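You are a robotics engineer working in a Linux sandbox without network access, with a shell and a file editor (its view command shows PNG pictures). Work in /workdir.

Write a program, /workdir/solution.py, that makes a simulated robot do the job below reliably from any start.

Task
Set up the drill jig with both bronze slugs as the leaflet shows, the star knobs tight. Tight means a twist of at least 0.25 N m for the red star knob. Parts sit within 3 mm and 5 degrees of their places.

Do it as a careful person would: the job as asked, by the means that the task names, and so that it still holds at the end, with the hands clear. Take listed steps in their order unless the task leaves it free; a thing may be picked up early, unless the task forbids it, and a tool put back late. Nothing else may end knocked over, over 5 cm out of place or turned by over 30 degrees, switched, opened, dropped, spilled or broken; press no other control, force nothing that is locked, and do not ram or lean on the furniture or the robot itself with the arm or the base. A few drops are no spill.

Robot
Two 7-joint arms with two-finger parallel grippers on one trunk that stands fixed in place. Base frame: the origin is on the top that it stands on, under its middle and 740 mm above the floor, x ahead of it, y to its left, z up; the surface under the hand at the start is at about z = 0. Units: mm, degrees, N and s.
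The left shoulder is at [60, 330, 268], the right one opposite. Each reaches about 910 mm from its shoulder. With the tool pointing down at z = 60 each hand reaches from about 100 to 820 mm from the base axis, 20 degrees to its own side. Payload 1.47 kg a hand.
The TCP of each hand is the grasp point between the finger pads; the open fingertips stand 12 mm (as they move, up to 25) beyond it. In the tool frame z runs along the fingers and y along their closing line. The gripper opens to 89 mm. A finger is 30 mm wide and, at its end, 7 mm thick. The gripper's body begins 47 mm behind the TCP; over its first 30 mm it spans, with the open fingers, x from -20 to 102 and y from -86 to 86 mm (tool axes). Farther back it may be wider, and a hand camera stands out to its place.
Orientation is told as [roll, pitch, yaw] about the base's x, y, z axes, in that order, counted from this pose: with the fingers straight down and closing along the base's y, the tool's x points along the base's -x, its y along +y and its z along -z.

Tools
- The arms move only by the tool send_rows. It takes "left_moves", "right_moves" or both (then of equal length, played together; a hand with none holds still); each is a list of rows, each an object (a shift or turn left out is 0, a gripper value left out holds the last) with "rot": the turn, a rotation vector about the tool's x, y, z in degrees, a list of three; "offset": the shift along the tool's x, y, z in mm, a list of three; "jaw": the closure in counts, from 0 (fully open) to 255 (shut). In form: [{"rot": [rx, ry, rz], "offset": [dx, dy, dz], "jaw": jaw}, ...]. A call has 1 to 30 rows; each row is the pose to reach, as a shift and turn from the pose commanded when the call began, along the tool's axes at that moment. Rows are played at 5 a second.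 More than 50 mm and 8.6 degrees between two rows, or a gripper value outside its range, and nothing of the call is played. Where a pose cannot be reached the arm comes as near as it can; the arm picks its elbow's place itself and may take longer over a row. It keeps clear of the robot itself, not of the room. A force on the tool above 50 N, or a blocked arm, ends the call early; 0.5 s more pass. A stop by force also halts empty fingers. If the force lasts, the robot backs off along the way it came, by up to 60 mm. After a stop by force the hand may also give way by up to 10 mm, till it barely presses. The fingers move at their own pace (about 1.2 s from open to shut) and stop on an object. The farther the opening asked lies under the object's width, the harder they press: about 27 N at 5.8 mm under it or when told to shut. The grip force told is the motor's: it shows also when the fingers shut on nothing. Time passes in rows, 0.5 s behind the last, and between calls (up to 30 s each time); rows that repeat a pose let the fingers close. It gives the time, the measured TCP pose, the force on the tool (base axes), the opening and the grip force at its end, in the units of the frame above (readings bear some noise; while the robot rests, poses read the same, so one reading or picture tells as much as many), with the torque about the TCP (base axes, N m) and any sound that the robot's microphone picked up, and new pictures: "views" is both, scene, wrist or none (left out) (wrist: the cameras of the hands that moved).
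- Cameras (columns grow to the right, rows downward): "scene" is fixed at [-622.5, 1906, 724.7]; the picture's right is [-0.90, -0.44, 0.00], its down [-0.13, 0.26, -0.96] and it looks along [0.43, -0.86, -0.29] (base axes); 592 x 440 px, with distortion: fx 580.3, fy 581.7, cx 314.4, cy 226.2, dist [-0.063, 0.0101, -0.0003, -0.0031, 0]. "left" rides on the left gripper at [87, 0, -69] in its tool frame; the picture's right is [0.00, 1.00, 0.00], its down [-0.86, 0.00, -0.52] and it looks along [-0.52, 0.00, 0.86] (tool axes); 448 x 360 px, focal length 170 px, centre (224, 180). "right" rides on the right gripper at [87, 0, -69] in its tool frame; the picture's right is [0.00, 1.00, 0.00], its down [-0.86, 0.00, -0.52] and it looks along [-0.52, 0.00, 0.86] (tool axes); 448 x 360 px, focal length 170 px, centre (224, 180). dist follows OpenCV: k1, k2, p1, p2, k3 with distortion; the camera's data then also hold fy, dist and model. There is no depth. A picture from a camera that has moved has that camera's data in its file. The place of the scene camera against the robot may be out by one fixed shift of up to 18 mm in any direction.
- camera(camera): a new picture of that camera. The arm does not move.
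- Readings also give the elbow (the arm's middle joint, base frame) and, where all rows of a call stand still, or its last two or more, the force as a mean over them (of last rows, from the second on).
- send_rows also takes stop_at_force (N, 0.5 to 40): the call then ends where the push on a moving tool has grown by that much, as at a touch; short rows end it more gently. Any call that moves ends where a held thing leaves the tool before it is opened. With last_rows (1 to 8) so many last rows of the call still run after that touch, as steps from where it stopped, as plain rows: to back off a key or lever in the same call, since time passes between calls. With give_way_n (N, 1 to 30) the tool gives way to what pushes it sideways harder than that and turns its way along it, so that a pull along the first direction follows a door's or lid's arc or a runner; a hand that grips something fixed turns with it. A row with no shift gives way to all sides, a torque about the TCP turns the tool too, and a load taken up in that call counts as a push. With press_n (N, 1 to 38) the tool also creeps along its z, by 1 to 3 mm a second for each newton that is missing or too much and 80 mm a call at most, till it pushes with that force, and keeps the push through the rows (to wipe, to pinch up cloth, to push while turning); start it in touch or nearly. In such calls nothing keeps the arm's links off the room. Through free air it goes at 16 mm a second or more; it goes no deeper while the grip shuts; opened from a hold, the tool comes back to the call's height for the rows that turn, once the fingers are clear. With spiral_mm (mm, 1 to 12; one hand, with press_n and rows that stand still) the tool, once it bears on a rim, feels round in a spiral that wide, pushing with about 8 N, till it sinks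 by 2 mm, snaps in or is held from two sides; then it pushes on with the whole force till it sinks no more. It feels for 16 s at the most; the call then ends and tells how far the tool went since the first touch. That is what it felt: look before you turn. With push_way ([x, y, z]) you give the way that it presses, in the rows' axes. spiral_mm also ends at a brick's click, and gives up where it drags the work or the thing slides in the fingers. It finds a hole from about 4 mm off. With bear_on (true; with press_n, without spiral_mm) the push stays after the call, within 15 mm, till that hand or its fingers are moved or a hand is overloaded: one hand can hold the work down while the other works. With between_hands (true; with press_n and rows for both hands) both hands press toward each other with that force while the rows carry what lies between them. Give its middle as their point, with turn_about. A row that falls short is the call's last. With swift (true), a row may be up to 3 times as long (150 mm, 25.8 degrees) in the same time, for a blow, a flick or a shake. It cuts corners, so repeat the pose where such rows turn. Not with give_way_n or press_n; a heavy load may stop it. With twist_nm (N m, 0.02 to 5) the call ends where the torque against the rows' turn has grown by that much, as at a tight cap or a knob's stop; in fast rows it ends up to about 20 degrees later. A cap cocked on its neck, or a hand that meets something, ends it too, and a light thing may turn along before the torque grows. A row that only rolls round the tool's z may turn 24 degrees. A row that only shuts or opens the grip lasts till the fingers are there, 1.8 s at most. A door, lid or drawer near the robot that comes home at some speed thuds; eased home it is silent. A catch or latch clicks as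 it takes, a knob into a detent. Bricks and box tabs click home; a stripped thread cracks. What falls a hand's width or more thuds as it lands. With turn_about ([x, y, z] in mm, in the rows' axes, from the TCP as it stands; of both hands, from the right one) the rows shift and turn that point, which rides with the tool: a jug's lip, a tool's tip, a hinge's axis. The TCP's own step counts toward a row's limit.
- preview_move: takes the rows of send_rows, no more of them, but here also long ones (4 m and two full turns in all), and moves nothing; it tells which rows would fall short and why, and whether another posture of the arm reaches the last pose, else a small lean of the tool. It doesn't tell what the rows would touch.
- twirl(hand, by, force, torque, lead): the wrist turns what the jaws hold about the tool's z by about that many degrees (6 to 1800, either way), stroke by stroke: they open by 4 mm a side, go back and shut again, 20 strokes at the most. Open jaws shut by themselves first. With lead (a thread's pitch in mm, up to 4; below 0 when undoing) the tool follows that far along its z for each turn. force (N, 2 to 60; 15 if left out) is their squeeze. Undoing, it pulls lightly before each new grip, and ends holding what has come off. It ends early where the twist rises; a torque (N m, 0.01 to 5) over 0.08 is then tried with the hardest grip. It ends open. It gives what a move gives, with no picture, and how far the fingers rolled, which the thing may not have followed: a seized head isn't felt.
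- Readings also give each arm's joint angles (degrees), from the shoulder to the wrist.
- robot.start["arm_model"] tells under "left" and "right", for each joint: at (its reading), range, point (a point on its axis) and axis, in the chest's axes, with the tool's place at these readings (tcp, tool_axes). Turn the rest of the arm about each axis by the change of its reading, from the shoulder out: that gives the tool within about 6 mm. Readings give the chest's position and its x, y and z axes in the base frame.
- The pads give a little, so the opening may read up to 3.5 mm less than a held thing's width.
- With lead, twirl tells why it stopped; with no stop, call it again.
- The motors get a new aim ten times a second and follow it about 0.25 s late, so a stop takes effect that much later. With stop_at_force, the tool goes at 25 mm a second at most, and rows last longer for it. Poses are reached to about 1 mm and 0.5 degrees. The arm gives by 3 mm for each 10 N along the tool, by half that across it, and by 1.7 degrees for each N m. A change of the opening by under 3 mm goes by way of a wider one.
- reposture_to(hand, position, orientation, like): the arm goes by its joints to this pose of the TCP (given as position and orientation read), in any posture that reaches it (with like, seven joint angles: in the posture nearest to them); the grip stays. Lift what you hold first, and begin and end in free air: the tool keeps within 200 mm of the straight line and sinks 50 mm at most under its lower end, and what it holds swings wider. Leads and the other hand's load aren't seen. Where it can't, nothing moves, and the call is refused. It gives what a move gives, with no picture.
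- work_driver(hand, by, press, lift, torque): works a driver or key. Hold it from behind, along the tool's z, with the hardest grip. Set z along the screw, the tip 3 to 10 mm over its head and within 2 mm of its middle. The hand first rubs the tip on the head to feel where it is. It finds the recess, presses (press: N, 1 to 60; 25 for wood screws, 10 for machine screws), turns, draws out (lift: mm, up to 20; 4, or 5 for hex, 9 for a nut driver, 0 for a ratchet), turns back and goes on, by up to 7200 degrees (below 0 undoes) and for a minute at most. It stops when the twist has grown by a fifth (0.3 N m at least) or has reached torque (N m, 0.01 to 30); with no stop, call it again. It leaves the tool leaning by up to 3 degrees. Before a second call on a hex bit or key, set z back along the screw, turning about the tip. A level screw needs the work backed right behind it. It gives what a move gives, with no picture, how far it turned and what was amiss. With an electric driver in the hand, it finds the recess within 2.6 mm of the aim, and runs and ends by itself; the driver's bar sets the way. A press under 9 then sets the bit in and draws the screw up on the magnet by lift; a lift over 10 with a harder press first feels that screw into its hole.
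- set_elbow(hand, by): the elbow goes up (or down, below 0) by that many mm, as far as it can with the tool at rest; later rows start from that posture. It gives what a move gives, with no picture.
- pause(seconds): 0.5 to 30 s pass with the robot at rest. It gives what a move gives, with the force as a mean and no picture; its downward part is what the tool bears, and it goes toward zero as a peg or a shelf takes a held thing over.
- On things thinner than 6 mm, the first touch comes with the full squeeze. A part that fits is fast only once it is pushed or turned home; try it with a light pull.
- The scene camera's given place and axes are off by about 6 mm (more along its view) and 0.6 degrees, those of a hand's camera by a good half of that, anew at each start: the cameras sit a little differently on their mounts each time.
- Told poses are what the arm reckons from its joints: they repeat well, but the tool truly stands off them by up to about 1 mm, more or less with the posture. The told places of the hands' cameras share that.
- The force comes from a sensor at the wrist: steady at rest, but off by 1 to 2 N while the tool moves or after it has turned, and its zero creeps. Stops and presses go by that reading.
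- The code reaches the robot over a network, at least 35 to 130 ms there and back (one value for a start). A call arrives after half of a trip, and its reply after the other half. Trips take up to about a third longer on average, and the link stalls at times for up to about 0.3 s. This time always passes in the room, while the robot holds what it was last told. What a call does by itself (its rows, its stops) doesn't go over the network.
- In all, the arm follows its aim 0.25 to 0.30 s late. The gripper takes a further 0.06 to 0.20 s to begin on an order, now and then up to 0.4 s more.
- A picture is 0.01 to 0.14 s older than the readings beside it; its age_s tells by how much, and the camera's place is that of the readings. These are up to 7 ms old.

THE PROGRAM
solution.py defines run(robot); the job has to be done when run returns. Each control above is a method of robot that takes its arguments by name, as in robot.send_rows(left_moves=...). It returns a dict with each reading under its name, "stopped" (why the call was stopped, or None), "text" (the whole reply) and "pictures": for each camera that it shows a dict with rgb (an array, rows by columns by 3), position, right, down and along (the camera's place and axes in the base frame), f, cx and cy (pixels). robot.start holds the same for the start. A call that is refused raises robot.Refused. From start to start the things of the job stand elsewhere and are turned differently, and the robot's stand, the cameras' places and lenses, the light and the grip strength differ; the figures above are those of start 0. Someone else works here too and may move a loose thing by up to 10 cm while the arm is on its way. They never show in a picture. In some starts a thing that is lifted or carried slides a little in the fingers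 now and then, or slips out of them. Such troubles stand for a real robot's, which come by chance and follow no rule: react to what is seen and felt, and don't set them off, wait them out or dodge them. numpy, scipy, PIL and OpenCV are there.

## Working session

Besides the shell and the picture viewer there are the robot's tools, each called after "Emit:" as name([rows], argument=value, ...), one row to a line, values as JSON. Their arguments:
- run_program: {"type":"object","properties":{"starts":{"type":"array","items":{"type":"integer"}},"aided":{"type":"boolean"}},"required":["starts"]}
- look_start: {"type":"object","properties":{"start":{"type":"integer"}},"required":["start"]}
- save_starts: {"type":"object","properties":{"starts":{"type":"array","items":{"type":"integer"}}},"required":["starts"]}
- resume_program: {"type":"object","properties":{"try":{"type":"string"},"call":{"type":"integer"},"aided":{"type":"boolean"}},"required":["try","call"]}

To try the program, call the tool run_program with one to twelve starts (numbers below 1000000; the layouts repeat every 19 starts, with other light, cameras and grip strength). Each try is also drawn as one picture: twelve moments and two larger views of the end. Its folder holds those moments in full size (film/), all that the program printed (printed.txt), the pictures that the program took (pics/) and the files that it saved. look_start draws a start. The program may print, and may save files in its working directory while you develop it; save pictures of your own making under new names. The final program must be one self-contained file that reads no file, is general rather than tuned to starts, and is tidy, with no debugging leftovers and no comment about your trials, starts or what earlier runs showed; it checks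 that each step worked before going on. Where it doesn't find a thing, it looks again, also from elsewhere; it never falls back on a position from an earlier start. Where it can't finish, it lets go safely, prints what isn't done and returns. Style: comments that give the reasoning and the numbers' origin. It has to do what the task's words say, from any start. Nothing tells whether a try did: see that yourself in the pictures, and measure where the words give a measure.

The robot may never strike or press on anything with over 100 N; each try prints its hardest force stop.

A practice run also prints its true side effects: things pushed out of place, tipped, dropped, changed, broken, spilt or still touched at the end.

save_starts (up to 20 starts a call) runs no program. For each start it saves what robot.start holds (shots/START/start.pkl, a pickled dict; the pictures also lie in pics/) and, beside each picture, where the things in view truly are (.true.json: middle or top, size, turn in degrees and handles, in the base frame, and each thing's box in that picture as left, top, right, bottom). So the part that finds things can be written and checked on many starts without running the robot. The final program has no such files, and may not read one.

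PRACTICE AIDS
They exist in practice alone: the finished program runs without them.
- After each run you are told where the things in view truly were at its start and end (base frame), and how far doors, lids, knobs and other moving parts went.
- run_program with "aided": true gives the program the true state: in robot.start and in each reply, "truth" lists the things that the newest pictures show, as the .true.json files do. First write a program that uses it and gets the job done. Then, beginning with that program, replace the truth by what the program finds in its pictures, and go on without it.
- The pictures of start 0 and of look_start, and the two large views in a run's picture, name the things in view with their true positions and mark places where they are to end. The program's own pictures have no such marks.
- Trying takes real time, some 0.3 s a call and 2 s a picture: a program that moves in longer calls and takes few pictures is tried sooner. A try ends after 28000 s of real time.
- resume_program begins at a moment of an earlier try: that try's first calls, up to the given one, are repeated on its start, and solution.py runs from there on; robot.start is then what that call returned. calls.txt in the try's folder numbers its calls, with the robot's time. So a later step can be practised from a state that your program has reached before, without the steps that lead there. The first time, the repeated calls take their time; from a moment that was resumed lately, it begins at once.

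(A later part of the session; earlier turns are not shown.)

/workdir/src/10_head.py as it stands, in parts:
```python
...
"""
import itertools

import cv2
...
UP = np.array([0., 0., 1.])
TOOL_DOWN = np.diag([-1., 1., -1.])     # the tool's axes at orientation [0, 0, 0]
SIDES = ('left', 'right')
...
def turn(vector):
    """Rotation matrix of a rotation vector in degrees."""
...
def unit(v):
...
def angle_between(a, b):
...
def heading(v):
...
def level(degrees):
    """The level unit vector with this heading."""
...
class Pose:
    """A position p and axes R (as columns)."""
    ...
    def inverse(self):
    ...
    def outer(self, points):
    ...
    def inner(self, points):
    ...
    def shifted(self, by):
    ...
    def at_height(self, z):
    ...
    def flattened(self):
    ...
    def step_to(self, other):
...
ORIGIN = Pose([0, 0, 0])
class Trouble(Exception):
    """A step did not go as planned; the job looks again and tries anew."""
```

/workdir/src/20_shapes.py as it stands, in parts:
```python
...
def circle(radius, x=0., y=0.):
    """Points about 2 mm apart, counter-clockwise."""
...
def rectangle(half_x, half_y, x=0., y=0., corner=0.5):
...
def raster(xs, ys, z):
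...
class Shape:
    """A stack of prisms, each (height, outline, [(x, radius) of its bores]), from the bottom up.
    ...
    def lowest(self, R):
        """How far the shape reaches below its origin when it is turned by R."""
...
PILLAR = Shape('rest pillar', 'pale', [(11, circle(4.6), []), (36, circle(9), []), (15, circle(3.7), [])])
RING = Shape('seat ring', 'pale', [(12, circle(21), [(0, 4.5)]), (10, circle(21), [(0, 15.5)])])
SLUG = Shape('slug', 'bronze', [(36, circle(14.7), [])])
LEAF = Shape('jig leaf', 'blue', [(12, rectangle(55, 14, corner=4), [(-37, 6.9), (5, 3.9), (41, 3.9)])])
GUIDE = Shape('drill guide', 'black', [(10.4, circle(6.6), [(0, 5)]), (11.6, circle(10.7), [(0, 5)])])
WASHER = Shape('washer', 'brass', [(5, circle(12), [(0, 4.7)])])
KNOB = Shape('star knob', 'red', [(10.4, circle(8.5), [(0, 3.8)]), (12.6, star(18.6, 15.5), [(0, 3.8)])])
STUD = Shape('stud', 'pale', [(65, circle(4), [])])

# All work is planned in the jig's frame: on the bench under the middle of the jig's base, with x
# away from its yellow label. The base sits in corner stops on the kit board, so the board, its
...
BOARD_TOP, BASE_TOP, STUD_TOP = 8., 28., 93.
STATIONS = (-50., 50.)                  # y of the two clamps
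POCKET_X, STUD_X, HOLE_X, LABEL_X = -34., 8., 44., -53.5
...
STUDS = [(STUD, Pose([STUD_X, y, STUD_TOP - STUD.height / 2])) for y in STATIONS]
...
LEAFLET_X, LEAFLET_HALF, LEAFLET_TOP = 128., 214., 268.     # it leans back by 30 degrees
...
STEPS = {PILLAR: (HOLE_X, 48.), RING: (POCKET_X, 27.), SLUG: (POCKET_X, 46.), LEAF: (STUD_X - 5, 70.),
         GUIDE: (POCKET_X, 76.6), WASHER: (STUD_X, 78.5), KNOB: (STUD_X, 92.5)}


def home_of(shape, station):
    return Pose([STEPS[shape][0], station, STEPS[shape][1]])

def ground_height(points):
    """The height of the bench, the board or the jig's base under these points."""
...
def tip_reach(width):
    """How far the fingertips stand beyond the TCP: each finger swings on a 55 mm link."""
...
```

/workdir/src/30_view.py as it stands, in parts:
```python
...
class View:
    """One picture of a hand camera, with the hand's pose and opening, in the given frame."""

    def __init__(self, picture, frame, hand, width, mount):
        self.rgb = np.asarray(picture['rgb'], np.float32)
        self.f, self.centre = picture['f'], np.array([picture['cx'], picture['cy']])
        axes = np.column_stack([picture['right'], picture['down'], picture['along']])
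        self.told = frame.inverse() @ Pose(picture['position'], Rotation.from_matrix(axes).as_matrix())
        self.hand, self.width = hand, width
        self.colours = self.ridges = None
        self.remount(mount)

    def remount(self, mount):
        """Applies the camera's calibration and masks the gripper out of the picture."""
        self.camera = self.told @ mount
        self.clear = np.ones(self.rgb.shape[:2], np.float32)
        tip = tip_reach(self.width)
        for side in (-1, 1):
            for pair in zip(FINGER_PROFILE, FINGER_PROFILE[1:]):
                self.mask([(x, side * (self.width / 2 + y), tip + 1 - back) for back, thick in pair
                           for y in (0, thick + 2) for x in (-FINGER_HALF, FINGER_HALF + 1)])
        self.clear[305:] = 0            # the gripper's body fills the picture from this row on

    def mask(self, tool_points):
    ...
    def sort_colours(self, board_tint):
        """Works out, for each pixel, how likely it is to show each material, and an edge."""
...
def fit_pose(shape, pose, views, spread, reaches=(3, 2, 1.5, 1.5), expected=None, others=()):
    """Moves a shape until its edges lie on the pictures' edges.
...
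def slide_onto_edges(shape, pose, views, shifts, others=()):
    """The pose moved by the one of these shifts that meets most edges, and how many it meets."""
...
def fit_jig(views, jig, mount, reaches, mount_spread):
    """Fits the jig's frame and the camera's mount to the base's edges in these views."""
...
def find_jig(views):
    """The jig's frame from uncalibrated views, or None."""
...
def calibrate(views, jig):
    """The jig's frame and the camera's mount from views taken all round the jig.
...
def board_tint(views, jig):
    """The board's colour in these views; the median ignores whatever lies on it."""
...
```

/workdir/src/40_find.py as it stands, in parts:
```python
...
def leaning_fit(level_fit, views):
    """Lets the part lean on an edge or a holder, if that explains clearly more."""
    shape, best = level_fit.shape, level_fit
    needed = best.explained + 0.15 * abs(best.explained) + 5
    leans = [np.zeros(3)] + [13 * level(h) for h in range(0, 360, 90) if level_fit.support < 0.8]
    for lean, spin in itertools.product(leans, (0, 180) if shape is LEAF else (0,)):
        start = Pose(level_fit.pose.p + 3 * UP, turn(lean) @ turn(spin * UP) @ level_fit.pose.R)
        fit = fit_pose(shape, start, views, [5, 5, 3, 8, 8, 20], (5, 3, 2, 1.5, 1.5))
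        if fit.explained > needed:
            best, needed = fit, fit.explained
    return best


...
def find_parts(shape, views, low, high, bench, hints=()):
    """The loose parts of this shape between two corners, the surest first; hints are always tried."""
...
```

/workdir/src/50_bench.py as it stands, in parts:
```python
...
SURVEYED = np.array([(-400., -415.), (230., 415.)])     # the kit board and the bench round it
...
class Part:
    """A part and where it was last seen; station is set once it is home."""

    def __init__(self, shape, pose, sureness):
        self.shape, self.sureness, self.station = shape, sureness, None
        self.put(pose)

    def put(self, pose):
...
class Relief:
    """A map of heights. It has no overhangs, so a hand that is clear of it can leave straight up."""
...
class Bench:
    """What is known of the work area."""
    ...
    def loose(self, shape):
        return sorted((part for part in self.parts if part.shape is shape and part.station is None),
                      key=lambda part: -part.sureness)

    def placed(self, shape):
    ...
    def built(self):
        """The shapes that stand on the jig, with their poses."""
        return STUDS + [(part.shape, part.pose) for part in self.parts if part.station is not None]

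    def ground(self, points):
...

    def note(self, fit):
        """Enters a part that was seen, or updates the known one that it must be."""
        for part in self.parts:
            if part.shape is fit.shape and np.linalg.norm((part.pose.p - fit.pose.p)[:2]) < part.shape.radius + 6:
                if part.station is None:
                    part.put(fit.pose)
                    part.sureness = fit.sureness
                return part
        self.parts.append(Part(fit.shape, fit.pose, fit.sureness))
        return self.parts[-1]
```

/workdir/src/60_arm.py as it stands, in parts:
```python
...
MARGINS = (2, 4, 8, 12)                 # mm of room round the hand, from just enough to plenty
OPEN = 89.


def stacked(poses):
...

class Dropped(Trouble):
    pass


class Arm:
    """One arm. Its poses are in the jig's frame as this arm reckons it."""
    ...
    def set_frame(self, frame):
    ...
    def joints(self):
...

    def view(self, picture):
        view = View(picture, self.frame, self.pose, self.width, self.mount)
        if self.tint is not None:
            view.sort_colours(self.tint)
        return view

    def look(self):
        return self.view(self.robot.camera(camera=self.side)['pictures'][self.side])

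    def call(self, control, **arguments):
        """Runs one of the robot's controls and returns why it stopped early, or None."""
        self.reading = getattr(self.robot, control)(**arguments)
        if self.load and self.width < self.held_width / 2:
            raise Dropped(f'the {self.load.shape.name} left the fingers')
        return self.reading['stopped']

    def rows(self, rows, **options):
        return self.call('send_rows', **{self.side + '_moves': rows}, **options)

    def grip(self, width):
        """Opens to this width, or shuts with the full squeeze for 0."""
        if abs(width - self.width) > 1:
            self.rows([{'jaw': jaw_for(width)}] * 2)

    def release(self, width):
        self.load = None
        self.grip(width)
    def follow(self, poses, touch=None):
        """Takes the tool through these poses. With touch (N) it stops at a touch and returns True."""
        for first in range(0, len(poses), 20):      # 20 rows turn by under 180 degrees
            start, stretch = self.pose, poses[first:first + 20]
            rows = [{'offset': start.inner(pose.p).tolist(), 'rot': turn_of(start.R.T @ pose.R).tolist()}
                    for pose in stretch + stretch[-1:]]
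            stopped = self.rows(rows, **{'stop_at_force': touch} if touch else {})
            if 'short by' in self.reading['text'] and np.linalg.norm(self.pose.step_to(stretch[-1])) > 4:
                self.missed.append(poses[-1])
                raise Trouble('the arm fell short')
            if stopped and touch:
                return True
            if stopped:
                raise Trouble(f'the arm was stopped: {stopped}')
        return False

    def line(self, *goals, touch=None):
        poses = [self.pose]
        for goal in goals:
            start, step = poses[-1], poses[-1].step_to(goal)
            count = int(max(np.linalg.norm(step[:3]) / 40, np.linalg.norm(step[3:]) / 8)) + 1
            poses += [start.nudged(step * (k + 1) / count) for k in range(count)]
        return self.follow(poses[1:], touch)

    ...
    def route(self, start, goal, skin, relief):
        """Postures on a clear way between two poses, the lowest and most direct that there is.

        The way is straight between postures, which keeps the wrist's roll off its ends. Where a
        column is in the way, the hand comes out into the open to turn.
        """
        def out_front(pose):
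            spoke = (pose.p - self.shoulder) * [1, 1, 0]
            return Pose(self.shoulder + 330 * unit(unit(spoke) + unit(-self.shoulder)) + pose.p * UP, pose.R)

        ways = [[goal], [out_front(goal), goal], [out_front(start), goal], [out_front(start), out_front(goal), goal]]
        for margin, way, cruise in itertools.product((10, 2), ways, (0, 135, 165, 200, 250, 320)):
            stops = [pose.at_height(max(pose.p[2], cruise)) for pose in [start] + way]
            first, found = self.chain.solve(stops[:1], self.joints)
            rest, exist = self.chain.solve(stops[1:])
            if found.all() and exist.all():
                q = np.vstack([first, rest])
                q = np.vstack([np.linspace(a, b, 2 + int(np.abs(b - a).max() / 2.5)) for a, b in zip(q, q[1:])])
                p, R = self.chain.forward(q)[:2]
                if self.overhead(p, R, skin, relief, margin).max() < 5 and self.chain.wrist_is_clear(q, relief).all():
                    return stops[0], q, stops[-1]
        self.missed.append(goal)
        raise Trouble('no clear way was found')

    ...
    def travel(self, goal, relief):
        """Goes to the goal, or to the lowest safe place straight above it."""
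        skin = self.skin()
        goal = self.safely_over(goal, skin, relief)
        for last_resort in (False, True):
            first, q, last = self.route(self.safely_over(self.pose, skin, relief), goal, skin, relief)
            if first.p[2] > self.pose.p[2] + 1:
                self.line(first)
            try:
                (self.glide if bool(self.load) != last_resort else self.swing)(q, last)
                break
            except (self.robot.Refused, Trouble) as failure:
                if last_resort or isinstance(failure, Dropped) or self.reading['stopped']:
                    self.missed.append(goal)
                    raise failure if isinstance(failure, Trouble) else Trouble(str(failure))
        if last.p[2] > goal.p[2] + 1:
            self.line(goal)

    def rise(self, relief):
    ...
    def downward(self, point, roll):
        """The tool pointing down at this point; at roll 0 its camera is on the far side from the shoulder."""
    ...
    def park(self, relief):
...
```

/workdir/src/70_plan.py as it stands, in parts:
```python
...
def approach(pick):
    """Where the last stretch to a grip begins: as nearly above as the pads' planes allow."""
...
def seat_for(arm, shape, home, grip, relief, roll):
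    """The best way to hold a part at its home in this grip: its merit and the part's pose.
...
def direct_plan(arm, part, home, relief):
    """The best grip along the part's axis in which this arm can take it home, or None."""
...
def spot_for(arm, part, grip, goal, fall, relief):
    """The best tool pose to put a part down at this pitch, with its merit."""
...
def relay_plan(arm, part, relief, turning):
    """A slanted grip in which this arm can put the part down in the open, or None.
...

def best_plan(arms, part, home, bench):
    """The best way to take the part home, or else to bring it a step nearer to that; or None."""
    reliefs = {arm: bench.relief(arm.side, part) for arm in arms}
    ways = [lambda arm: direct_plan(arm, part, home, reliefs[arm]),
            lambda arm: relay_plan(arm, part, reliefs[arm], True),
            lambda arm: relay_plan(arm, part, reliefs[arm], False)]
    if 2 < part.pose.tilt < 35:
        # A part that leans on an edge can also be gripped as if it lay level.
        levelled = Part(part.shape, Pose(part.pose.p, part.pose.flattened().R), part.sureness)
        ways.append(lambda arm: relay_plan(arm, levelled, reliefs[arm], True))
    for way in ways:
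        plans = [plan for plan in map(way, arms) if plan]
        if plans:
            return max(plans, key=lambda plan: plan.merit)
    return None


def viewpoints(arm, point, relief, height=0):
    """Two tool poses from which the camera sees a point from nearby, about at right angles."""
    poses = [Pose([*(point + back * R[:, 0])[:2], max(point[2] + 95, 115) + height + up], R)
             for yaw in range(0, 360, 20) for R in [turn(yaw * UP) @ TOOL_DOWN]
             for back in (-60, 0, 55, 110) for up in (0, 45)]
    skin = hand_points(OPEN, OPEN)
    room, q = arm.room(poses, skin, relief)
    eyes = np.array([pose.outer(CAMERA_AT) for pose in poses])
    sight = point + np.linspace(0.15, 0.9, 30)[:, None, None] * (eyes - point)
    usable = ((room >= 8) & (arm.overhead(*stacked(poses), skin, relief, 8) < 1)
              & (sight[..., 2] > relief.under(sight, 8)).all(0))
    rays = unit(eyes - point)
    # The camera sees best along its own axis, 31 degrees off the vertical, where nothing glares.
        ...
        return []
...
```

```bash
cd /workdir && df -h . | tail -1 && python3 - <<'E'
s=open('src/20_shapes.py').read()
s=s.replace("""STUD = Shape('stud', 'pale', [(65, circle(4), [])])
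""","""STUD = Shape('stud', 'pale', [(65, circle(4), [])])
BASE = Shape('jig base', 'pale', [(20, rectangle(65, 100, corner=3), [])])
""")
s=s.replace("""         GUIDE: (POCKET_X, 76.6), WASHER: (STUD_X, 78.5), KNOB: (STUD_X, 92.5)}
""","""         GUIDE: (POCKET_X, 76.6), WASHER: (STUD_X, 78.5), KNOB: (STUD_X, 92.5)}
# How far above its home a part reaches the rim of its hole or the tip of the stud.
ENTRY = {PILLAR: 11., RING: 12., SLUG: 10., LEAF: 29., GUIDE: 10.4, WASHER: 17., KNOB: 12.}
THREAD_START, PITCH = 7.5, 1.25         # a knob rests on the M8 thread this far above its home
""")
open('src/20_shapes.py','w').write(s)

s=open('src/30_view.py').read()
s=s.replace("""    def __init__(self, picture, frame, hand, width, mount):
""","""    def __init__(self, picture, frame, hand, width, mount, load=()):
        \"\"\"load: points of a held part that is to be masked out, in the tool's frame.\"\"\"
""")
s=s.replace("self.hand, self.width = hand, width\n","self.hand, self.width, self.load = hand, width, load\n")
s=s.replace("""        self.clear[305:] = 0 ""","""        if len(self.load):
            self.mask(self.load)
        self.clear[305:] = 0 """)
open('src/30_view.py','w').write(s)

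s=open('src/50_bench.py').read()
s=s.replace("""    def __init__(self, shape, pose, sureness):
        self.shape, self.sureness, self.station = shape, sureness, None
""","""    def __init__(self, shape, pose, sureness):
        self.shape, self.sureness, self.station = shape, sureness, None
        self.setbacks = 0
""")
s=s.replace("key=lambda part: -part.sureness)","key=lambda part: (part.setbacks // 3, -part.sureness))")
s=s.replace("""        return STUDS + [(part.shape, part.pose) for part in self.parts if part.station is not None]
""","""        parts = [(part.shape, part.pose) for part in self.parts if part.station is not None]
        return [(BASE, Pose([0, 0, BASE_TOP - BASE.height / 2]))] + STUDS + parts

    def free_stations(self, shape, point):
        \"\"\"The stations that still lack this shape, the nearest first.\"\"\"
        return sorted(set(STATIONS) - set(self.placed(shape)), key=lambda y: abs(y - point[1]))

    def station_of(self, part, above=0.):
        \"\"\"The free station at which the part is home, or at most so far above that; or None.\"\"\"
        for station in self.free_stations(part.shape, part.pose.p):
            x, y, z = part.pose.p - home_of(part.shape, station).p
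            askew = abs(heading(part.pose.R[:, 0])) if part.shape is LEAF else 0
            if np.hypot(x, y) < 2.5 and -3 < z < 2.2 + above and max(part.pose.tilt, askew) < 4:
                return station
        return None
""")
old=s[s.index("    def note(self, fit):"):]
new='''    def knows(self, fit):
        """Whether what was seen is one of the known parts."""
        return any(np.linalg.norm((part.pose.p - fit.pose.p)[:2]) < fit.shape.radius + 6 if part.shape is fit.shape
                   else np.linalg.norm(part.pose.p - fit.pose.p) < 10 and part.sureness > fit.sureness
                   for part in self.parts)
'''
s=s.replace(old,new)
open('src/50_bench.py','w').write(s)

s=open('src/60_arm.py').read()
old=s[s.index("    def view(self, picture):"):s.index("    def call(self")]
new='''    def picture(self):
        return self.robot.camera(camera=self.side)['pictures'][self.side]

    def view(self, picture, in_hand=False):
        """The picture in the jig's frame with the load masked out, or in the tool's frame."""
        if in_hand:
            view = View(picture, self.frame @ self.pose, ORIGIN, self.width, self.mount)
        else:
            load = self.held.outer(1.1 * self.load.shape.skin) if self.load else ()
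            view = View(picture, self.frame, self.pose, self.width, self.mount, load)
        if self.tint is not None:
            view.sort_colours(self.tint)
        return view

    def look(self):
        return self.view(self.picture())

'''
s=s.replace(old,new)
s=s.replace("""        self.reading = getattr(self.robot, control)(**arguments)
        if self.load and self.width < self.held_width / 2:
            raise Dropped(f'the {self.load.shape.name} left the fingers')
        return self.reading['stopped']
""","""        self.reading = getattr(self.robot, control)(**arguments)
        stopped = self.reading['stopped']
        if self.load and stopped and TOUCHED not in stopped:
            # Fingers that have lost their part need a moment to shut and so to show it.
            self.reading = dict(self.robot.pause(seconds=1), stopped=stopped)
        if self.load and self.width < self.held_width - 5:
            raise Dropped(f'the {self.load.shape.name} left the fingers')
        return stopped
""")
s=s.replace("            if stopped and touch:\n","            if stopped and TOUCHED in stopped:\n")
s=s.replace("OPEN = 89.\n","OPEN = 89.\nTOUCHED = 'changed by as much as was asked'     # how the robot tells that stop_at_force ended a call\n")
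s=s.replace("    def line(self, *goals, touch=None):","    def line(self, *goals, touch=None, pace=40):")
s=s.replace("np.linalg.norm(step[:3]) / 40,","np.linalg.norm(step[:3]) / pace,")
open('src/60_arm.py','w').write(s)

s=open('src/70_plan.py').read()
old=s[s.index("def best_plan"):s.index("def viewpoints")]
new='''def best_plan(arms, part, home, bench):
    """The best way to take the part home, or else to bring it a step nearer to that; or None.

    The first arm is preferred a little. Without a home, the part is only to be moved aside.
    """
    reliefs = {arm: bench.relief(arm.side, part) for arm in arms}
    ways = [lambda arm: home and direct_plan(arm, part, home, reliefs[arm]),
            lambda arm: relay_plan(arm, part, reliefs[arm], True),
            lambda arm: relay_plan(arm, part, reliefs[arm], False)]
    if 2 < part.pose.tilt < 35:
        # A part that leans on an edge can also be gripped as if it lay level.
        levelled = Part(part.shape, Pose(part.pose.p, part.pose.flattened().R), part.sureness)
        ways.append(lambda arm: relay_plan(arm, levelled, reliefs[arm], True))
    for way in ways:
        plans = [plan for plan in map(way, arms) if plan]
        if plans:
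            return max(plans, key=lambda plan: plan.merit + 1.5 * (plan.arm is arms[0]))
    return None


'''
s=s.replace(old,new)
open('src/70_plan.py','w').write(s)
E
cat > src/45_check.py <<'E'


# ---------------------------------------------------------------------------- checking parts

def clearly_better(fit, other):
    """A fit with more freedom always explains a little more, so it has to win by a margin."""
    return fit.explained > other.explained + 0.15 * abs(other.explained) + 5


def fit_at_home(shape, pose, views, others):
    """Fits a part that should be in its hole or on its stud, at whatever height it has come to."""
    heights = np.arange(-4, ENTRY[shape] + 4, 0.7)[:, None] * UP
    starts = [slide_onto_edges(shape, pose @ Pose([0, 0, 0], turn(spin * UP)), views, heights, others)
              for spin in (range(0, 60, 10) if shape is KNOB else (0,))]
    start = max(starts, key=lambda each: each[1])[0]
    return fit_pose(shape, start, views, [0.6, 0.6, 2, 0.5, 0.5, 5], (2, 1.5, 1.5), others=others)


def fit_in_hand(shape, held, view):
    """Fits a held part in the tool's frame. The pads centre it, but it may have slid between them."""
    firm = fit_pose(shape, held, [view], [0.7, 0.4, 0.5, 0.3, 0.5, 3 if shape is KNOB else 0.5], (2, 1.5, 1.5))
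    shifts = raster(np.arange(-12, 12.1, 1.), np.arange(-4, 16.1, 1.), 0).reshape(-1, 3)[:, [0, 2, 1]]
    starts = [slide_onto_edges(shape, Pose(held.p, turn([0, swung, 0]) @ held.R), [view], shifts)
              for swung in (0, -7, 7, -15, 15)]
    slid = [fit_pose(shape, start, [view], [2, 0.4, 4, 0.3, 4, 3 if shape is KNOB else 0.5], (2, 1.5, 1.5))
            for start, _ in starts]
    best = firm
    for fit in slid:
        best = fit if clearly_better(fit, best) else best
    return best


def sight_home(shape, station, view, mount, bench):
    """A part's home as the picture shows it, which takes out the arm's error in this posture."""
    jig, _, support = fit_jig([view], ORIGIN, mount, (3, 2, 1.5, 1.5), [1e-3] * 6)
    jig = jig if support > 0.3 and np.linalg.norm(jig.p) < 5 else ORIGIN
    home = jig @ home_of(shape, station)
    # A slug goes into a ring and a guide into a leaf, and those have some play themselves.
    holder = {SLUG: RING, GUIDE: LEAF}.get(shape)
    if holder:
        expected = jig @ home_of(holder, station)
        others = [(other, pose) for other, pose in bench.built() if other is not holder]
        fit = fit_pose(holder, expected, [view], [0.7, 0.7, 0.1, 0.05, 0.05, 1], (2, 1.5, 1.5), others=others)
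        if fit.support > 0.45:
            return Pose(fit.pose.outer(expected.inner(home.p)), home.R)
    return home
E
python3 - <<'E'
s=open('/workdir/src/40_find.py').read()
s=s.replace("""    needed = best.explained + 0.15 * abs(best.explained) + 5
""","")
s=s.replace("""        if fit.explained > needed:
            best, needed = fit, fit.explained
""","""        if clearly_better(fit, level_fit) and fit.explained > best.explained:
            best = fit
""")
open('/workdir/src/40_find.py','w').write(s)
E
cat > src/80_job.py <<'E'


# ---------------------------------------------------------------------------- the job

TOUCH = 4.                              # N, twice what the wrist's sensor may be off in motion
TORQUE = 0.4                            # N m, well over the 0.25 that count as tight
ATTEMPTS = 20                           # for each step of the leaflet, relays and searches included
# The rows of a survey, each the tool's x and yaw. A part that one survey misses gets other views in the next.
SURVEYS = [((-170, 90), (40, -90)), ((-280, -90), (-90, -90), (70, 90)), ((-230, 60), (-30, 120), (60, -130))]


class Job:
    def __init__(self, robot):
        self.robot = robot
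        self.arms = [Arm(robot, side) for side in SIDES]
        self.shoulders = {arm.side: arm.shoulder for arm in self.arms}
        self.workers = []               # the calibrated arms, the one that is at work first
        self.bench = None
        self.surveys = itertools.cycle(SURVEYS)
        self.doubts = []                # (shape, point) where a close look did not bear a part out

    def relief(self, arm):
        return self.bench.relief(arm.side, arm.load)

    def take_turn(self, arm):
        """Only one arm is over the bench at a time."""
        for other in self.arms:
            if other is not arm:
                other.park(self.relief(other))
        self.workers.sort(key=lambda worker: worker is not arm)

    def views_from(self, arm, poses):
        """Pictures from as many of these poses as the arm can take."""
        self.take_turn(arm)
        arm.grip(OPEN)
        views, relief = [], self.relief(arm)
        for pose in poses:
            try:
                arm.travel(pose, relief)
                views.append(arm.look())
            except Trouble as trouble:
                print(f'A view was left out: {trouble}.')
        return views

    # ------------------------------------------------------------------------ finding things

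    def locate_jig(self):
        jig = find_jig([arm.view(self.robot.start['pictures'][arm.side]) for arm in self.arms])
        unknown = Relief(np.full(Relief.CELLS.shape[:2], LEAFLET_TOP), [])
        for arm, bearing, roll in itertools.product(self.arms, (0, 40, -40), (120, -120, 0)):
            if jig is None:
                with contextlib.suppress(Trouble):
                    arm.travel(arm.downward(arm.shoulder + 350 * level(bearing), roll), unknown)
                    jig = find_jig([arm.look()])
        if jig is None:
            raise Trouble('the jig was not found')
        return jig

    def commission(self, arm):
        """Calibrates an arm and its camera on the jig."""
        for turned, raised_by in ((0, 0), (20, 30), (-20, 15)):
            views = self.views_from(arm, [arm.downward((z + raised_by) * UP, roll + turned)
                                          for roll, z in ((-135, 130), (-45, 170), (45, 130), (135, 170))])
            jig, mount, support = calibrate(views, ORIGIN)
            if support > 0.45:
                arm.mount, arm.tint = mount, board_tint(views, jig)
                arm.set_frame(arm.frame @ jig)
                self.workers.insert(0, arm)
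                return

    def survey(self, arm, team, rows):
        """This arm's share of the views along the board."""
        poses = []
        for k, (x, yaw) in enumerate(rows):
            for y in np.arange(-420., 421, 105)[::(-1) ** k] + np.copysign(30, yaw):
                point = np.array([x, y, 150.])
                if arm is min(team, key=lambda each: np.linalg.norm(point - each.shoulder)):
                    spoke = (point - arm.shoulder) * [1, 1, 0]
                    point += unit(spoke) * max(0, 260 - np.linalg.norm(spoke))      # the elbow folds no tighter
                    poses.append(Pose(point, turn(yaw * UP) @ TOOL_DOWN))
        return self.views_from(arm, poses)

    def get_ready(self):
        jig = self.locate_jig()
        self.bench = Bench(jig, self.shoulders)
        for arm in self.arms:
            arm.set_frame(jig)
        team, rows, views = [arm for arm in self.arms if np.linalg.norm(arm.shoulder) < 640], next(self.surveys), []
        for arm in team:
            self.commission(arm)
            views += self.survey(arm, team, rows) if arm in self.workers else []
        if not self.workers:
            raise Trouble('no camera could be calibrated on the jig')
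        self.bench = Bench(self.workers[0].frame, self.shoulders)
        for shape in STEPS:
            self.enter(find_parts(shape, views, *SURVEYED, self.bench), 0.25)

    def trust(self, shape, point):
        return 0.75 ** sum(other is shape and np.linalg.norm((at - point)[:2]) < 15 for other, at in self.doubts)

    def enter(self, fits, needed):
        """Enters the surest new parts among these fits, up to the kit's two of a kind."""
        before = len(self.bench.parts)
        for sureness, fit in sorted(((fit.sureness * self.trust(fit.shape, fit.pose.p), fit) for fit in fits),
                                    key=lambda each: -each[0]):
            lacking = sum(part.shape is fit.shape for part in self.bench.parts) < len(STATIONS)
            if lacking and sureness >= needed and not self.bench.knows(fit):
                self.bench.parts.append(Part(fit.shape, fit.pose, sureness))
        return len(self.bench.parts) > before

    def search(self, shape):
        rows = next(self.surveys)
        views = [view for arm in list(self.workers) for view in self.survey(arm, self.workers, rows)]
        # Colour can't tell a pale part from the jig's base, so there each spot is tried.
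        hints = raster(np.arange(-55., 56, 22), np.arange(-88., 89, 22), 0).reshape(-1, 3) if shape.material == 'pale' else ()
        if not self.enter(find_parts(shape, views, *SURVEYED, self.bench, hints), 0.18):
            raise Trouble(f'no loose {shape.name} was seen')

    def views_of(self, arm, point, height=0):
        return self.views_from(arm, viewpoints(arm, point, self.relief(arm), height))

    def inspect(self, arm, part):
        """Measures a part from close by. If it has gone, looks round for it and raises Trouble."""
        shape, point = part.shape, part.pose.p
        views = self.views_of(arm, point)
        self.bench.parts.remove(part)
        fits = [fit for fit in find_parts(shape, views, point - 40, point + 40, self.bench, [point])
                if np.linalg.norm((fit.pose.p - point)[:2]) < 30 and not self.bench.knows(fit)]
        for station in self.bench.free_stations(shape, point):
            if np.linalg.norm((home_of(shape, station).p - point)[:2]) < 45:
                fit = fit_at_home(shape, home_of(shape, station), views, self.bench.built())
                fit.sureness = fit.support
                if not fits or not clearly_better(fits[0], fit):
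                    fits.insert(0, fit)
        # True parts score at least this from close by, and the slim, pale pillars least.
        if fits and fits[0].sureness >= (0.33 if shape is PILLAR else 0.43) * self.trust(shape, point):
            part.put(fits[0].pose)
            self.bench.parts.append(part)
            return
        self.doubts.append((shape, point))
        # Someone may have moved it by up to 10 cm, and a part that fell may have rolled.
        for higher in (None, 90):
            views += self.views_of(arm, point, higher) if higher else []
            if self.enter(find_parts(shape, views, point - 170, point + 170, self.bench), 0.4):
                break
        raise Trouble(f'the {shape.name} is not where it was')

    # ------------------------------------------------------------------------ handling parts

    def grasp(self, part, plan):
        arm = plan.arm
        self.take_turn(arm)
        arm.grip(plan.opening)
        arm.travel(plan.before, self.relief(arm))
        if arm.line(plan.before, plan.pick, touch=TOUCH) and np.linalg.norm(arm.pose.p - plan.pick.p) > 2.5:
            if part.setbacks:
                arm.missed.append(plan.pick)
            raise Trouble(f'the fingers met something on their way to the {part.shape.name}')
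        arm.grip(0)
        # The pads give by up to 3.5 mm; a knob that is caught across its lobes is 4 mm wider.
        if not -4 < arm.width - plan.width < 5:
            width = arm.width
            arm.grip(plan.opening)
            raise Trouble(f'the fingers shut at {width:.0f} mm instead of on the {part.shape.name}')
        arm.load, arm.held, arm.held_width = part, plan.grip.inverse(), arm.width

    def lift(self, plan):
        # The heaviest part weighs 2 N; whatever holds back harder is not loose.
        if plan.arm.line(plan.before, touch=3 * TOUCH):
            plan.arm.line(plan.pick)
            plan.arm.release(plan.opening)
            raise Trouble('the part does not come free')

    def put_down(self, arm, pose):
        part = arm.load
        arm.travel(pose, self.relief(arm))
        if not arm.line(pose.shifted(8 * UP), touch=TOUCH):
            arm.line(pose.shifted(-UP), touch=TOUCH, pace=2)
        at = arm.pose @ arm.held
        part.put(at.at_height(ground_height(at.p) + part.shape.lowest(at.R)))
        arm.release(arm.width + 14)
        arm.line(approach(arm.pose))
        arm.rise(self.relief(arm))

    def feel_in(self, arm, seat):
        """Lowers the held part onto its seat by touch; returns how much too high it ends."""
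        shape, goal = arm.load.shape, seat @ arm.held.inverse()
        entry = ENTRY[shape] + home_of(shape, 0).p[2] - seat.p[2]
        arm.line(goal.at_height(arm.pose.p[2]))
        touched = arm.line(goal.shifted((entry + 5) * UP), touch=TOUCH)
        for spirals_left in (2, 1, 0):
            if not touched:
                arm.line(goal.shifted(-1.5 * UP), touch=TOUCH, pace=2)
            high = (arm.pose @ arm.held).p[2] - seat.p[2]
            if high < 2 or high > entry + 12 or not spirals_left:
                return high
            arm.rows([{'offset': [0, 0, 0]}] * 3, press_n=10, spiral_mm=4, push_way=(-UP @ arm.pose.R).tolist())
            goal, touched = arm.pose.at_height(goal.p[2]), False

    def insert(self, arm, station):
        shape, relief = arm.load.shape, self.relief(arm)
        on_thread = THREAD_START * (shape is KNOB) * UP
        merit, seat = seat_for(arm, shape, home_of(shape, station), arm.held.inverse(), relief, arm.joints[6])
        if merit == -np.inf:
            raise Trouble(f'the hand has no room to set the {shape.name}')
        arm.travel(seat @ arm.held.inverse(), relief)
        for attempt in range(3):
            picture = arm.picture()
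            fit = fit_in_hand(shape, arm.held, arm.view(picture, in_hand=True))
            if fit.support > 0.3:
                arm.held = fit.pose
            if angle_between(arm.held.axis, -UP) > 12:
                raise Trouble(f'the {shape.name} has swung in the fingers')
            home = sight_home(shape, station, arm.view(picture), arm.mount, self.bench)
            high = self.feel_in(arm, Pose(home.p + on_thread, home.R @ seat.R))
            # A part that is well inside its hole may only have slid in the fingers; the picture will tell.
            if high < 2 or (attempt and high + on_thread[2] < ENTRY[shape] - 4):
                return
            arm.rise(relief)
        raise Trouble(f'the {shape.name} does not go in')

    def tighten(self, arm):
        """Screws the gripped knob down until it resists with the set torque."""
        arm.load = None
        # The hand follows the thread; the fingertips have to stay above the drill guide's head.
        floor = STEPS[GUIDE][1] + GUIDE.height / 2 + 3.5
        while arm.pose.p[2] - tip_reach(arm.held_width) > floor:
            before = arm.pose.p[2]
            stopped = arm.call('twirl', hand=arm.side, by=1800, force=15, torque=TORQUE, lead=PITCH)
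            if stopped and 'rose to the torque' in stopped:
                return
            if arm.pose.p[2] > before - 0.5:
                break
        raise Trouble('the star knob is not tight yet')

    def confirm(self, arm, part, station):
        """Looks at a part that was just set, and books it if it is home."""
        home = home_of(part.shape, station)
        part.put(home)
        arm.rise(self.relief(arm))
        arm.grip(OPEN)
        fit = fit_at_home(part.shape, home, [arm.look()], self.bench.built())
        part.put(fit.pose)
        if fit.support < 0.45 or self.bench.station_of(part) is None:
            part.put(home)
            self.inspect(arm, part)
        part.station = self.bench.station_of(part)
        if part.station is None:
            raise Trouble(f'the {part.shape.name} does not sit right')
        print(f'The {part.shape.name} at the {"left" if part.station > 0 else "right"} station is set.')

    def make_room(self, part):
        """Moves a neighbour away from a part that the fingers can't get at."""
        distance = {other: np.linalg.norm(other.pose.p - part.pose.p) for other in self.bench.parts
                    if other is not part and other.station is None}
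        for other in sorted(distance, key=distance.get):
            plan = distance[other] < part.shape.reach + other.shape.reach + 25 and best_plan(self.workers, other, None, self.bench)
            if plan:
                self.inspect(plan.arm, other)
                plan = best_plan(self.workers, other, None, self.bench) or plan
                self.grasp(other, plan)
                self.lift(plan)
                return self.put_down(plan.arm, plan.aside)
        for arm in self.workers:
            arm.missed.clear()
        raise Trouble(f'the fingers can\'t get at the {part.shape.name}')

    def advance(self, part):
        """Takes a loose part home, or a step nearer to that."""
        shape = part.shape
        station = self.bench.free_stations(shape, part.pose.p)[0]
        plan = best_plan(self.workers, part, home_of(shape, station), self.bench)
        self.inspect(plan.arm if plan else min(self.workers, key=lambda arm: np.linalg.norm(arm.shoulder - part.pose.p)), part)
        seated = self.bench.station_of(part, ENTRY[KNOB] - 2 if shape is KNOB else 0)
        if seated is not None and shape is not KNOB:
            return self.confirm(self.workers[0], part, seated)
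        station = self.bench.free_stations(shape, part.pose.p)[0]
        plan = best_plan(self.workers, part, home_of(shape, station), self.bench)
        if plan is None:
            return self.make_room(part)
        arm = plan.arm
        self.grasp(part, plan)
        if seated is None:
            self.lift(plan)
            if plan.aside:
                return self.put_down(arm, plan.aside)
            self.insert(arm, station)
        part.put(arm.pose @ arm.held)
        if shape is KNOB:
            self.tighten(arm)
        else:
            arm.release(arm.width + 10)
        self.confirm(arm, part, station)

    def recover(self):
        """Frees the hands after a setback: what they hold goes onto the bench, and they go up."""
        for arm, _ in itertools.product(self.workers, range(3)):
            with contextlib.suppress(Trouble):
                if arm.load:
                    arm.rise(self.relief(arm))
                    pose = spot_for(arm, arm.load, arm.held.inverse(), 0, 0, self.relief(arm))[1]
                    if pose:
                        self.put_down(arm, pose)
                arm.rise(self.relief(arm))

    def set_pair(self, shape):
        for _ in range(ATTEMPTS):
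            if len(self.bench.placed(shape)) == len(STATIONS):
                break
            part = next(iter(self.bench.loose(shape)), None)
            try:
                self.advance(part) if part else self.search(shape)
            except Trouble as trouble:
                print(f'Setback: {trouble}.')
                if part:
                    part.setbacks += 1
                self.recover()
        if len(self.bench.placed(shape)) < len(STATIONS):
            raise Trouble(f'a {shape.name} could not be set')

    def finish(self):
        if self.bench:
            self.recover()
            for arm in self.arms:
                with contextlib.suppress(Trouble):
                    arm.park(self.relief(arm))
        lacking = {shape.name: len(STATIONS) - (len(self.bench.placed(shape)) if self.bench else 0) for shape in STEPS}
        if any(lacking.values()):
            print('Not done:', ', '.join(f'{count} x {name}' for name, count in lacking.items() if count))
        else:
            print('The jig is set up and both star knobs are tight.')


def run(robot):
    job = Job(robot)
    try:
        job.get_ready()
        for shape in STEPS:
            job.set_pair(shape)
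    except Trouble as trouble:
        print(f'Giving up: {trouble}.')
    finally:
        job.finish()
E
python3 - <<'E'
s=open('/workdir/src/10_head.py').read()
s=s.replace("import itertools\n","import contextlib\nimport itertools\n")
open('/workdir/src/10_head.py','w').write(s)
s=open('/workdir/src/60_arm.py').read()
old=s[s.index("        self.reading = getattr(self.robot, control)"):s.index("    def rows(self")]
new='''        try:
            self.reading = getattr(self.robot, control)(**arguments)
        except self.robot.Refused as refusal:
            raise Unreachable(f'the robot refused: {refusal}') from None
        stopped = self.reading['stopped']
        if self.load and stopped and TOUCHED not in stopped:
            self.reading = self.robot.pause(seconds=1)      # fingers that have lost their part need a moment to shut
        if self.load and self.width < self.held_width - 5:
            part, self.load = self.load, None
            below = (self.pose @ self.held).p
            part.put(Pose([*below[:2], ground_height(below) + part.shape.height / 2]))
            raise Trouble(f'the {part.shape.name} slipped out of the fingers')
        return stopped

'''
s=s.replace(old,new)
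s=s.replace('''class Dropped(Trouble):
    pass
''','''class Unreachable(Trouble):
    """The arm can't go that way; nothing was touched."""
''')
s=s.replace("raise Trouble('the arm fell short')","raise Unreachable('the arm fell short')")
s=s.replace("raise Trouble('no clear way was found')","raise Unreachable('no clear way was found')")
s=s.replace("""            except (self.robot.Refused, Trouble) as failure:
                if last_resort or isinstance(failure, Dropped) or self.reading['stopped']:
                    self.missed.append(goal)
                    raise failure if isinstance(failure, Trouble) else Trouble(str(failure))
""","""            except Unreachable:
                if last_resort:
                    self.missed.append(goal)
                    raise
""")
open('/workdir/src/60_arm.py','w').write(s)
E
cat > dev/hook.py <<'E'


# ======================= DEV HOOK (not part of the final program)
import pickle as _pk, time as _tm, traceback as _tb, sys as _sys
_LOG=[]; _F=open('dev.txt','w'); _T0=_tm.time(); _ST={'n':0,'t':0,'truth':{}}
def _say(*a):
    _F.write(f"[{_ST['n']} {_ST['t']:.0f}s] "+' '.join(str(x) for x in a)+'\n'); _F.flush()
def _r(x,n=1): return np.round(np.asarray(x,float),n).tolist()
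_print=print
def print(*a):
    _say('>>>',*a)
    if not str(a[0]).endswith('is set.'): _print(f"[{_ST['n']}]",*[str(x)[:160] for x in a])
class _Proxy:
    def __init__(s,r): s._r=r; s.start=r.start; s.Refused=r.Refused
    def __getattr__(s,k):
        f=getattr(s._r,k)
        def g(**kw):
            try: r=f(**kw)
            except s.Refused as e: _say('REFUSED',k,str(e)[:200],{a:_r(b) for a,b in kw.items() if a in('position','like','orientation')}); raise
            _ST['n']+=1; _ST['t']=r.get('time_s',_ST['t'])
            if r.get('truth'): _ST['truth']=r['truth']
            _LOG.append(('call',_ST['n'],k,kw,{a:b for a,b in r.items() if a!='pictures'}))
            if r.get('stopped') and TOUCHED not in r['stopped']: _say('STOP',k,r['stopped'][:200])
            for l in r.get('text','').split('\n'):
                if 'short by' in l or 'sound' in l or 'heard' in l: _say('TEXT',k,l[:200])
            return r
        return g
def _P(p): return (p.p,p.R)
_view=Arm.view
def _v(s,picture,in_hand=False):
    v=_view(s,picture,in_hand); v.n=_ST['n']
    _LOG.append(('view',_ST['n'],s.side,{a:b for a,b in picture.items() if a!='rgb'},_P(s.frame),_P(s.pose),s.width,_P(s.mount),s.tint,s.load and s.load.shape.name,s.load and _P(s.held),in_hand))
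    return v
Arm.view=_v
_JOB=[None]
def _true(shape,p):
    a=_JOB[0].workers[0]; T=[t for t in _ST['truth'] if t['name'].split()[-1]==shape.name.split()[-1]]
    if not T: return ''
    t=min(T,key=lambda t:np.linalg.norm(a.frame.outer(p)-t['centre'])); return f"true-est {_r(t['centre']-a.frame.outer(p))} tilt {t['tilt']}"
def _wrap(owner,name,after=None,before=None):
    f=getattr(owner,name) if owner else globals()[name]
    def g(*a,**k):
        if before: before(*a,**k)
        r=f(*a,**k)
        if after: after(r,*a,**k)
        return r
    setattr(owner,name,g) if owner else globals().__setitem__(name,g)
def _fit(f): return f"{_r(f.pose.p)} tilt {f.pose.tilt:.1f} sup {f.support:.2f} ex {f.explained:.0f}"
_wrap(None,'calibrate',lambda r,*a:_say('calibrate',_r(r[0].p),_r(ORIGIN.step_to(r[1])),round(r[2],2)))
_wrap(None,'find_parts',lambda r,sh,v,lo,hi,*a:_say('find',sh.name,len(v),int(hi[0]-lo[0]),[(_r(f.pose.p,0),round(f.pose.tilt),round(float(f.sureness),2)) for f in r[:4]]))
_wrap(Job,'inspect',lambda r,j,a,p:_say('inspected',a.side,p.shape.name,_r(p.pose.p),round(p.pose.tilt),_true(p.shape,p.pose.p)))
_wrap(Job,'grasp',lambda r,j,p,pl:_say('grasped w',pl.arm.width,'want',round(pl.width,1),'err',_r(pl.arm.pose.p-pl.pick.p)),lambda j,p,pl:_say('plan',pl.arm.side,'merit',round(pl.merit,1),'slant',round(angle_between(pl.pick.axis,-UP)),'aside',pl.aside and (_r(pl.aside.p,0),round(angle_between(pl.aside.axis,-UP)))))
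_wrap(None,'fit_in_hand',lambda r,sh,h,v:_say('inhand',_r(h.step_to(r.pose)),f'sup {r.support:.2f} ex {r.explained:.0f}',_true(sh,(_JOB[0].workers[0].pose@r.pose).p)))
_wrap(None,'sight_home',lambda r,sh,st,*a:_say('home',_r(home_of(sh,st).step_to(r)[[0,1,5]])))
_wrap(None,'fit_at_home',lambda r,sh,p,v,o:_say('athome',len(v),_r(r.pose.p-p.p),f'tilt {r.pose.tilt:.1f} sup {r.support:.2f} ex {r.explained:.0f}',_true(sh,r.pose.p)))
_wrap(Job,'feel_in',lambda r,j,a,s:_say('felt',round(r,1),_r((a.pose@a.held).p-s.p),a.reading[a.side+'_force']))
_wrap(Job,'tighten',lambda r,j,a:_say('tight tips',round(a.pose.p[2]-tip_reach(a.held_width),1)))
_wrap(Job,'get_ready',lambda r,j:_say('ready',f'{_tm.time()-_T0:.0f}s real'))
_wrap(Job,'__init__',lambda r,j,rb:_JOB.__setitem__(0,j))
_run=run
def run(robot):
    try: _run(_Proxy(robot))
    except BaseException: _say(_tb.format_exc()); raise
    finally:
        _say('end',f'{_tm.time()-_T0:.0f}s real'); _pk.dump(_LOG,open('log.pkl','wb'))
E
cat > dev/build.sh <<'E'
cd /workdir; cat src/*.py > solution.py; [ "$1" = final ] || cat dev/hook.py >> solution.py; python3 -m py_compile solution.py && rm -rf __pycache__ && wc -l solution.py
E
bash dev/build.sh
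```

```text
/dev/vda        252G  2.2G   79G   3% /
1776 solution.py
```

Emit:
run_program(starts=[39,41], aided=true)

```text
start 39: the program ran to its end; ended at 1977 s after 1498 calls; force stops 0; side effects: none; picture: runs/010_start39/film.png
truly, at the start (base frame, mm): white seat ring middle [453.0, 214.0, 19.0], turned -143.0 degrees; bronze slug middle [252.0, 128.0, 26.0], turned -143.0 degrees; rest pillar middle [114.0, 35.0, 31.0], turned -116.0 degrees; blue jig leaf middle [301.0, 362.0, 14.0], turned -110.0 degrees; black drill guide middle [382.0, 296.0, 19.0], turned -136.0 degrees; thick washer middle [255.0, 205.0, 18.0], turned -90.0 degrees; white seat ring middle [190.0, -143.0, 15.0], turned 127.0 degrees; bronze slug middle [373.0, 197.0, 26.0], turned 174.0 degrees; rest pillar middle [437.0, -303.0, 39.0], turned 61.0 degrees; blue jig leaf middle [356.0, -138.0, 14.0], turned -149.0 degrees; black drill guide middle [213.0, 4.0, 19.0], turned 172.0 degrees; thick washer middle [255.0, -145.0, 18.0], turned -90.0 degrees; red star knob middle [164.0, 150.0, 12.0], turned 75.0 degrees; red star knob middle [84.0, -172.0, 12.0], turned 20.0 degrees; jig base middle [410.0, 30.0, 51.0], turned -90.0 degrees; drill jig leaflet middle [638.0, 30.0, 133.0], turned -90.0 degrees
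truly, at the end (base frame, mm): white seat ring middle [377.0, 80.0, 27.0], turned -162.0 degrees; bronze slug middle [376.0, -19.0, 46.0], turned -119.0 degrees; rest pillar middle [429.0, 64.0, 37.0], turned -58.0 degrees; blue jig leaf middle [415.0, 29.0, 34.0], turned 91.0 degrees; black drill guide middle [382.0, 296.0, 19.0], turned -136.0 degrees; thick washer middle [255.0, 205.0, 18.0], turned -90.0 degrees; white seat ring middle [376.0, -19.0, 27.0], turned -159.0 degrees; bronze slug middle [376.0, 80.0, 46.0], turned 170.0 degrees; rest pillar middle [454.0, -20.0, 48.0], turned 75.0 degrees; blue jig leaf middle [413.0, -21.0, 70.0], turned -90.0 degrees; black drill guide middle [213.0, 4.0, 19.0], turned 172.0 degrees; thick washer middle [255.0, -145.0, 18.0], turned -90.0 degrees; red star knob middle [164.0, 150.0, 12.0], turned 75.0 degrees; red star knob middle [84.0, -172.0, 12.0], turned 20.0 degrees
truly, parts that move: brown mailer left inner wall turns from 90 (shut) to 0 (open) degrees: 0 at the start, 0 to 0 on the way, 0 at the end; brown mailer left outer wall turns from 90 (shut) to 0 (open) degrees: 0 at the start, 0 to 0 on the way, 0 at the end; brown mailer front wall turns from 90 (shut) to 0 (open) degrees: 0 at the start, 0 to 0 on the way, 0 at the end; brown mailer left front ear turns from 90 (shut) to 0 (open) degrees: -0 at the start, -0 to -0 on the way, -0 at the end; brown mailer left lid wing turns from 90 (shut) to 0 (open) degrees: 0 at the start, 0 to 0 on the way, 0 at the end; brown mailer left wall top turns from 90 (shut) to 0 (open) degrees: 0 at the start, 0 to 0 on the way, 0 at the end
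[293] Setback: the jig leaf is not where it was.
[366] Setback: no loose jig leaf was seen.
[378] A view was left out: no clear way was found.
[378] A view was left out: no clear way was found.
[417] A view was left out: no clear way was found.
[435] Setback: no loose jig leaf was seen.
[489] Setback: no loose jig leaf was seen.
[567] Setback: no loose jig leaf was seen.
[583] A view was left out: no clear way was found.
[613] A view was left out: no clear way was found.
[613] A view was left out: no clear way was found.
[632] Setback: no loose jig leaf was seen.
[689] Setback: no loose jig leaf was seen.
[762] Setback: no loose jig leaf was seen.
[774] A view was left out: no clear way was found.
[774] A view was left out: no clear way was found.
[813] A view was left out: no clear way was found.
[831] Setback: no loose jig leaf was seen.
[885] Setback: no loose jig leaf was seen.
[963] Setback: no loose jig leaf was seen.
[979] A view was left out: no clear way was found.
[1009] A view was left out: no clear way was found.
[1009] A view was left out: no clear way was found.
[1028] Setback: no loose jig leaf was seen.
[1085] Setback: no loose jig leaf was seen.
[1158] Setback: no loose jig leaf was seen.
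[1170] A view was left out: no clear way was found.
[1170] A view was left out: no clear way was found.
[1209] A view was left out: no clear way was found.
[1227] Setback: no loose jig leaf was seen.
[1281] Setback: no loose jig leaf was seen.
[1359] Setback: no loose jig leaf was seen.
[1375] A view was left out: no clear way was found.
[1405] A view was left out: no clear way was found.
[1405] A view was left out: no clear way was found.
[1424] Setback: no loose jig leaf was seen.
[1481] Setback: no loose jig leaf was seen.
[1487] Giving up: a jig leaf could not be set.
[1498] Not done: 1 x jig leaf, 2 x drill guide, 2 x washer, 2 x star knob

start 41: the program ran to its end; ended at 1766 s after 1049 calls; force stops 0; side effects: none; picture: runs/010_start41/film.png
truly, at the start (base frame, mm): white seat ring middle [87.0, 174.0, 11.0], turned -58.0 degrees; bronze slug middle [145.0, 11.0, 18.0], turned 119.0 degrees; rest pillar middle [140.0, -93.0, 31.0], turned -61.0 degrees; blue jig leaf middle [469.0, 259.0, 18.0], turned 9.0 degrees; black drill guide middle [396.0, 240.0, 19.0], turned -128.0 degrees; thick washer middle [255.0, 105.0, 18.0], turned -90.0 degrees; white seat ring middle [165.0, -164.0, 11.0], turned -162.0 degrees; bronze slug middle [301.0, -87.0, 26.0], turned -169.0 degrees; rest pillar middle [346.0, -203.0, 39.0], turned 174.0 degrees; blue jig leaf middle [457.0, -374.0, 14.0], turned -94.0 degrees; black drill guide middle [321.0, -423.0, 19.0], turned -114.0 degrees; thick washer middle [255.0, -245.0, 18.0], turned -90.0 degrees; red star knob middle [253.0, -31.0, 20.0], turned 78.0 degrees; red star knob middle [211.0, -332.0, 20.0], turned -174.0 degrees; jig base middle [410.0, -70.0, 51.0], turned -90.0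 degrees; jig kit board middle [370.0, -70.0, 10.0], turned -90.0 degrees
truly, at the end (base frame, mm): white seat ring middle [376.0, -20.0, 27.0], turned -44.0 degrees; bronze slug middle [376.0, -20.0, 46.0], turned 92.0 degrees; blue jig leaf middle [413.0, -20.0, 70.0], turned -90.0 degrees; black drill guide middle [376.0, -20.0, 76.0], turned -149.0 degrees; thick washer middle [433.0, -14.0, 78.0], turned 130.0 degrees; white seat ring middle [377.0, -120.0, 27.0], turned -114.0 degrees; bronze slug middle [377.0, -120.0, 46.0], turned -180.0 degrees; blue jig leaf middle [413.0, -120.0, 70.0], turned -89.0 degrees; black drill guide middle [371.0, -118.0, 84.0], turned -123.0 degrees; thick washer middle [419.0, -120.0, 78.0], turned -88.0 degrees; red star knob middle [253.0, -31.0, 20.0], turned 78.0 degrees; red star knob middle [211.0, -332.0, 20.0], turned -174.0 degrees
truly, parts that move: brown mailer left inner wall turns from 90 (shut) to 0 (open) degrees: 0 at the start, 0 to 0 on the way, 0 at the end; brown mailer left outer wall turns from 90 (shut) to 0 (open) degrees: 0 at the start, 0 to 0 on the way, 0 at the end; brown mailer left front ear turns from 90 (shut) to 0 (open) degrees: -0 at the start, -0 to -0 on the way, -0 at the end; brown mailer front wall turns from 90 (shut) to 0 (open) degrees: 0 at the start, 0 to 0 on the way, 0 at the end
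[101] Setback: the rest pillar does not sit right.
[143] Setback: the rest pillar is not where it was.
[320] Setback: the fingers shut at 0 mm instead of on the seat ring.
[334] Setback: the seat ring is not where it was.
[536] Setback: the drill guide does not sit right.
[564] Setback: the drill guide does not sit right.
[683] Setback: the washer does not sit right.
[711] Setback: the washer does not sit right.
[739] Setback: the washer does not sit right.
[794] Setback: the washer is not where it was.
[870] Setback: the fingers can't get at the washer.
[920] Setback: the washer does not sit right.
[930] Setback: the fingers can't get at the washer.
[940] Setback: the fingers can't get at the washer.
[950] Setback: the fingers can't get at the washer.
[960] Setback: the fingers can't get at the washer.
[970] Setback: the fingers can't get at the washer.
[980] Setback: the fingers can't get at the washer.
[990] Setback: the fingers can't get at the washer.
[1000] Setback: the fingers can't get at the washer.
[1010] Setback: the fingers can't get at the washer.
[1020] Setback: the fingers can't get at the washer.
[1030] Setback: the fingers can't get at the washer.
[1036] Giving up: a washer could not be set.
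[1049] Not done: 1 x washer, 2 x star knob
```

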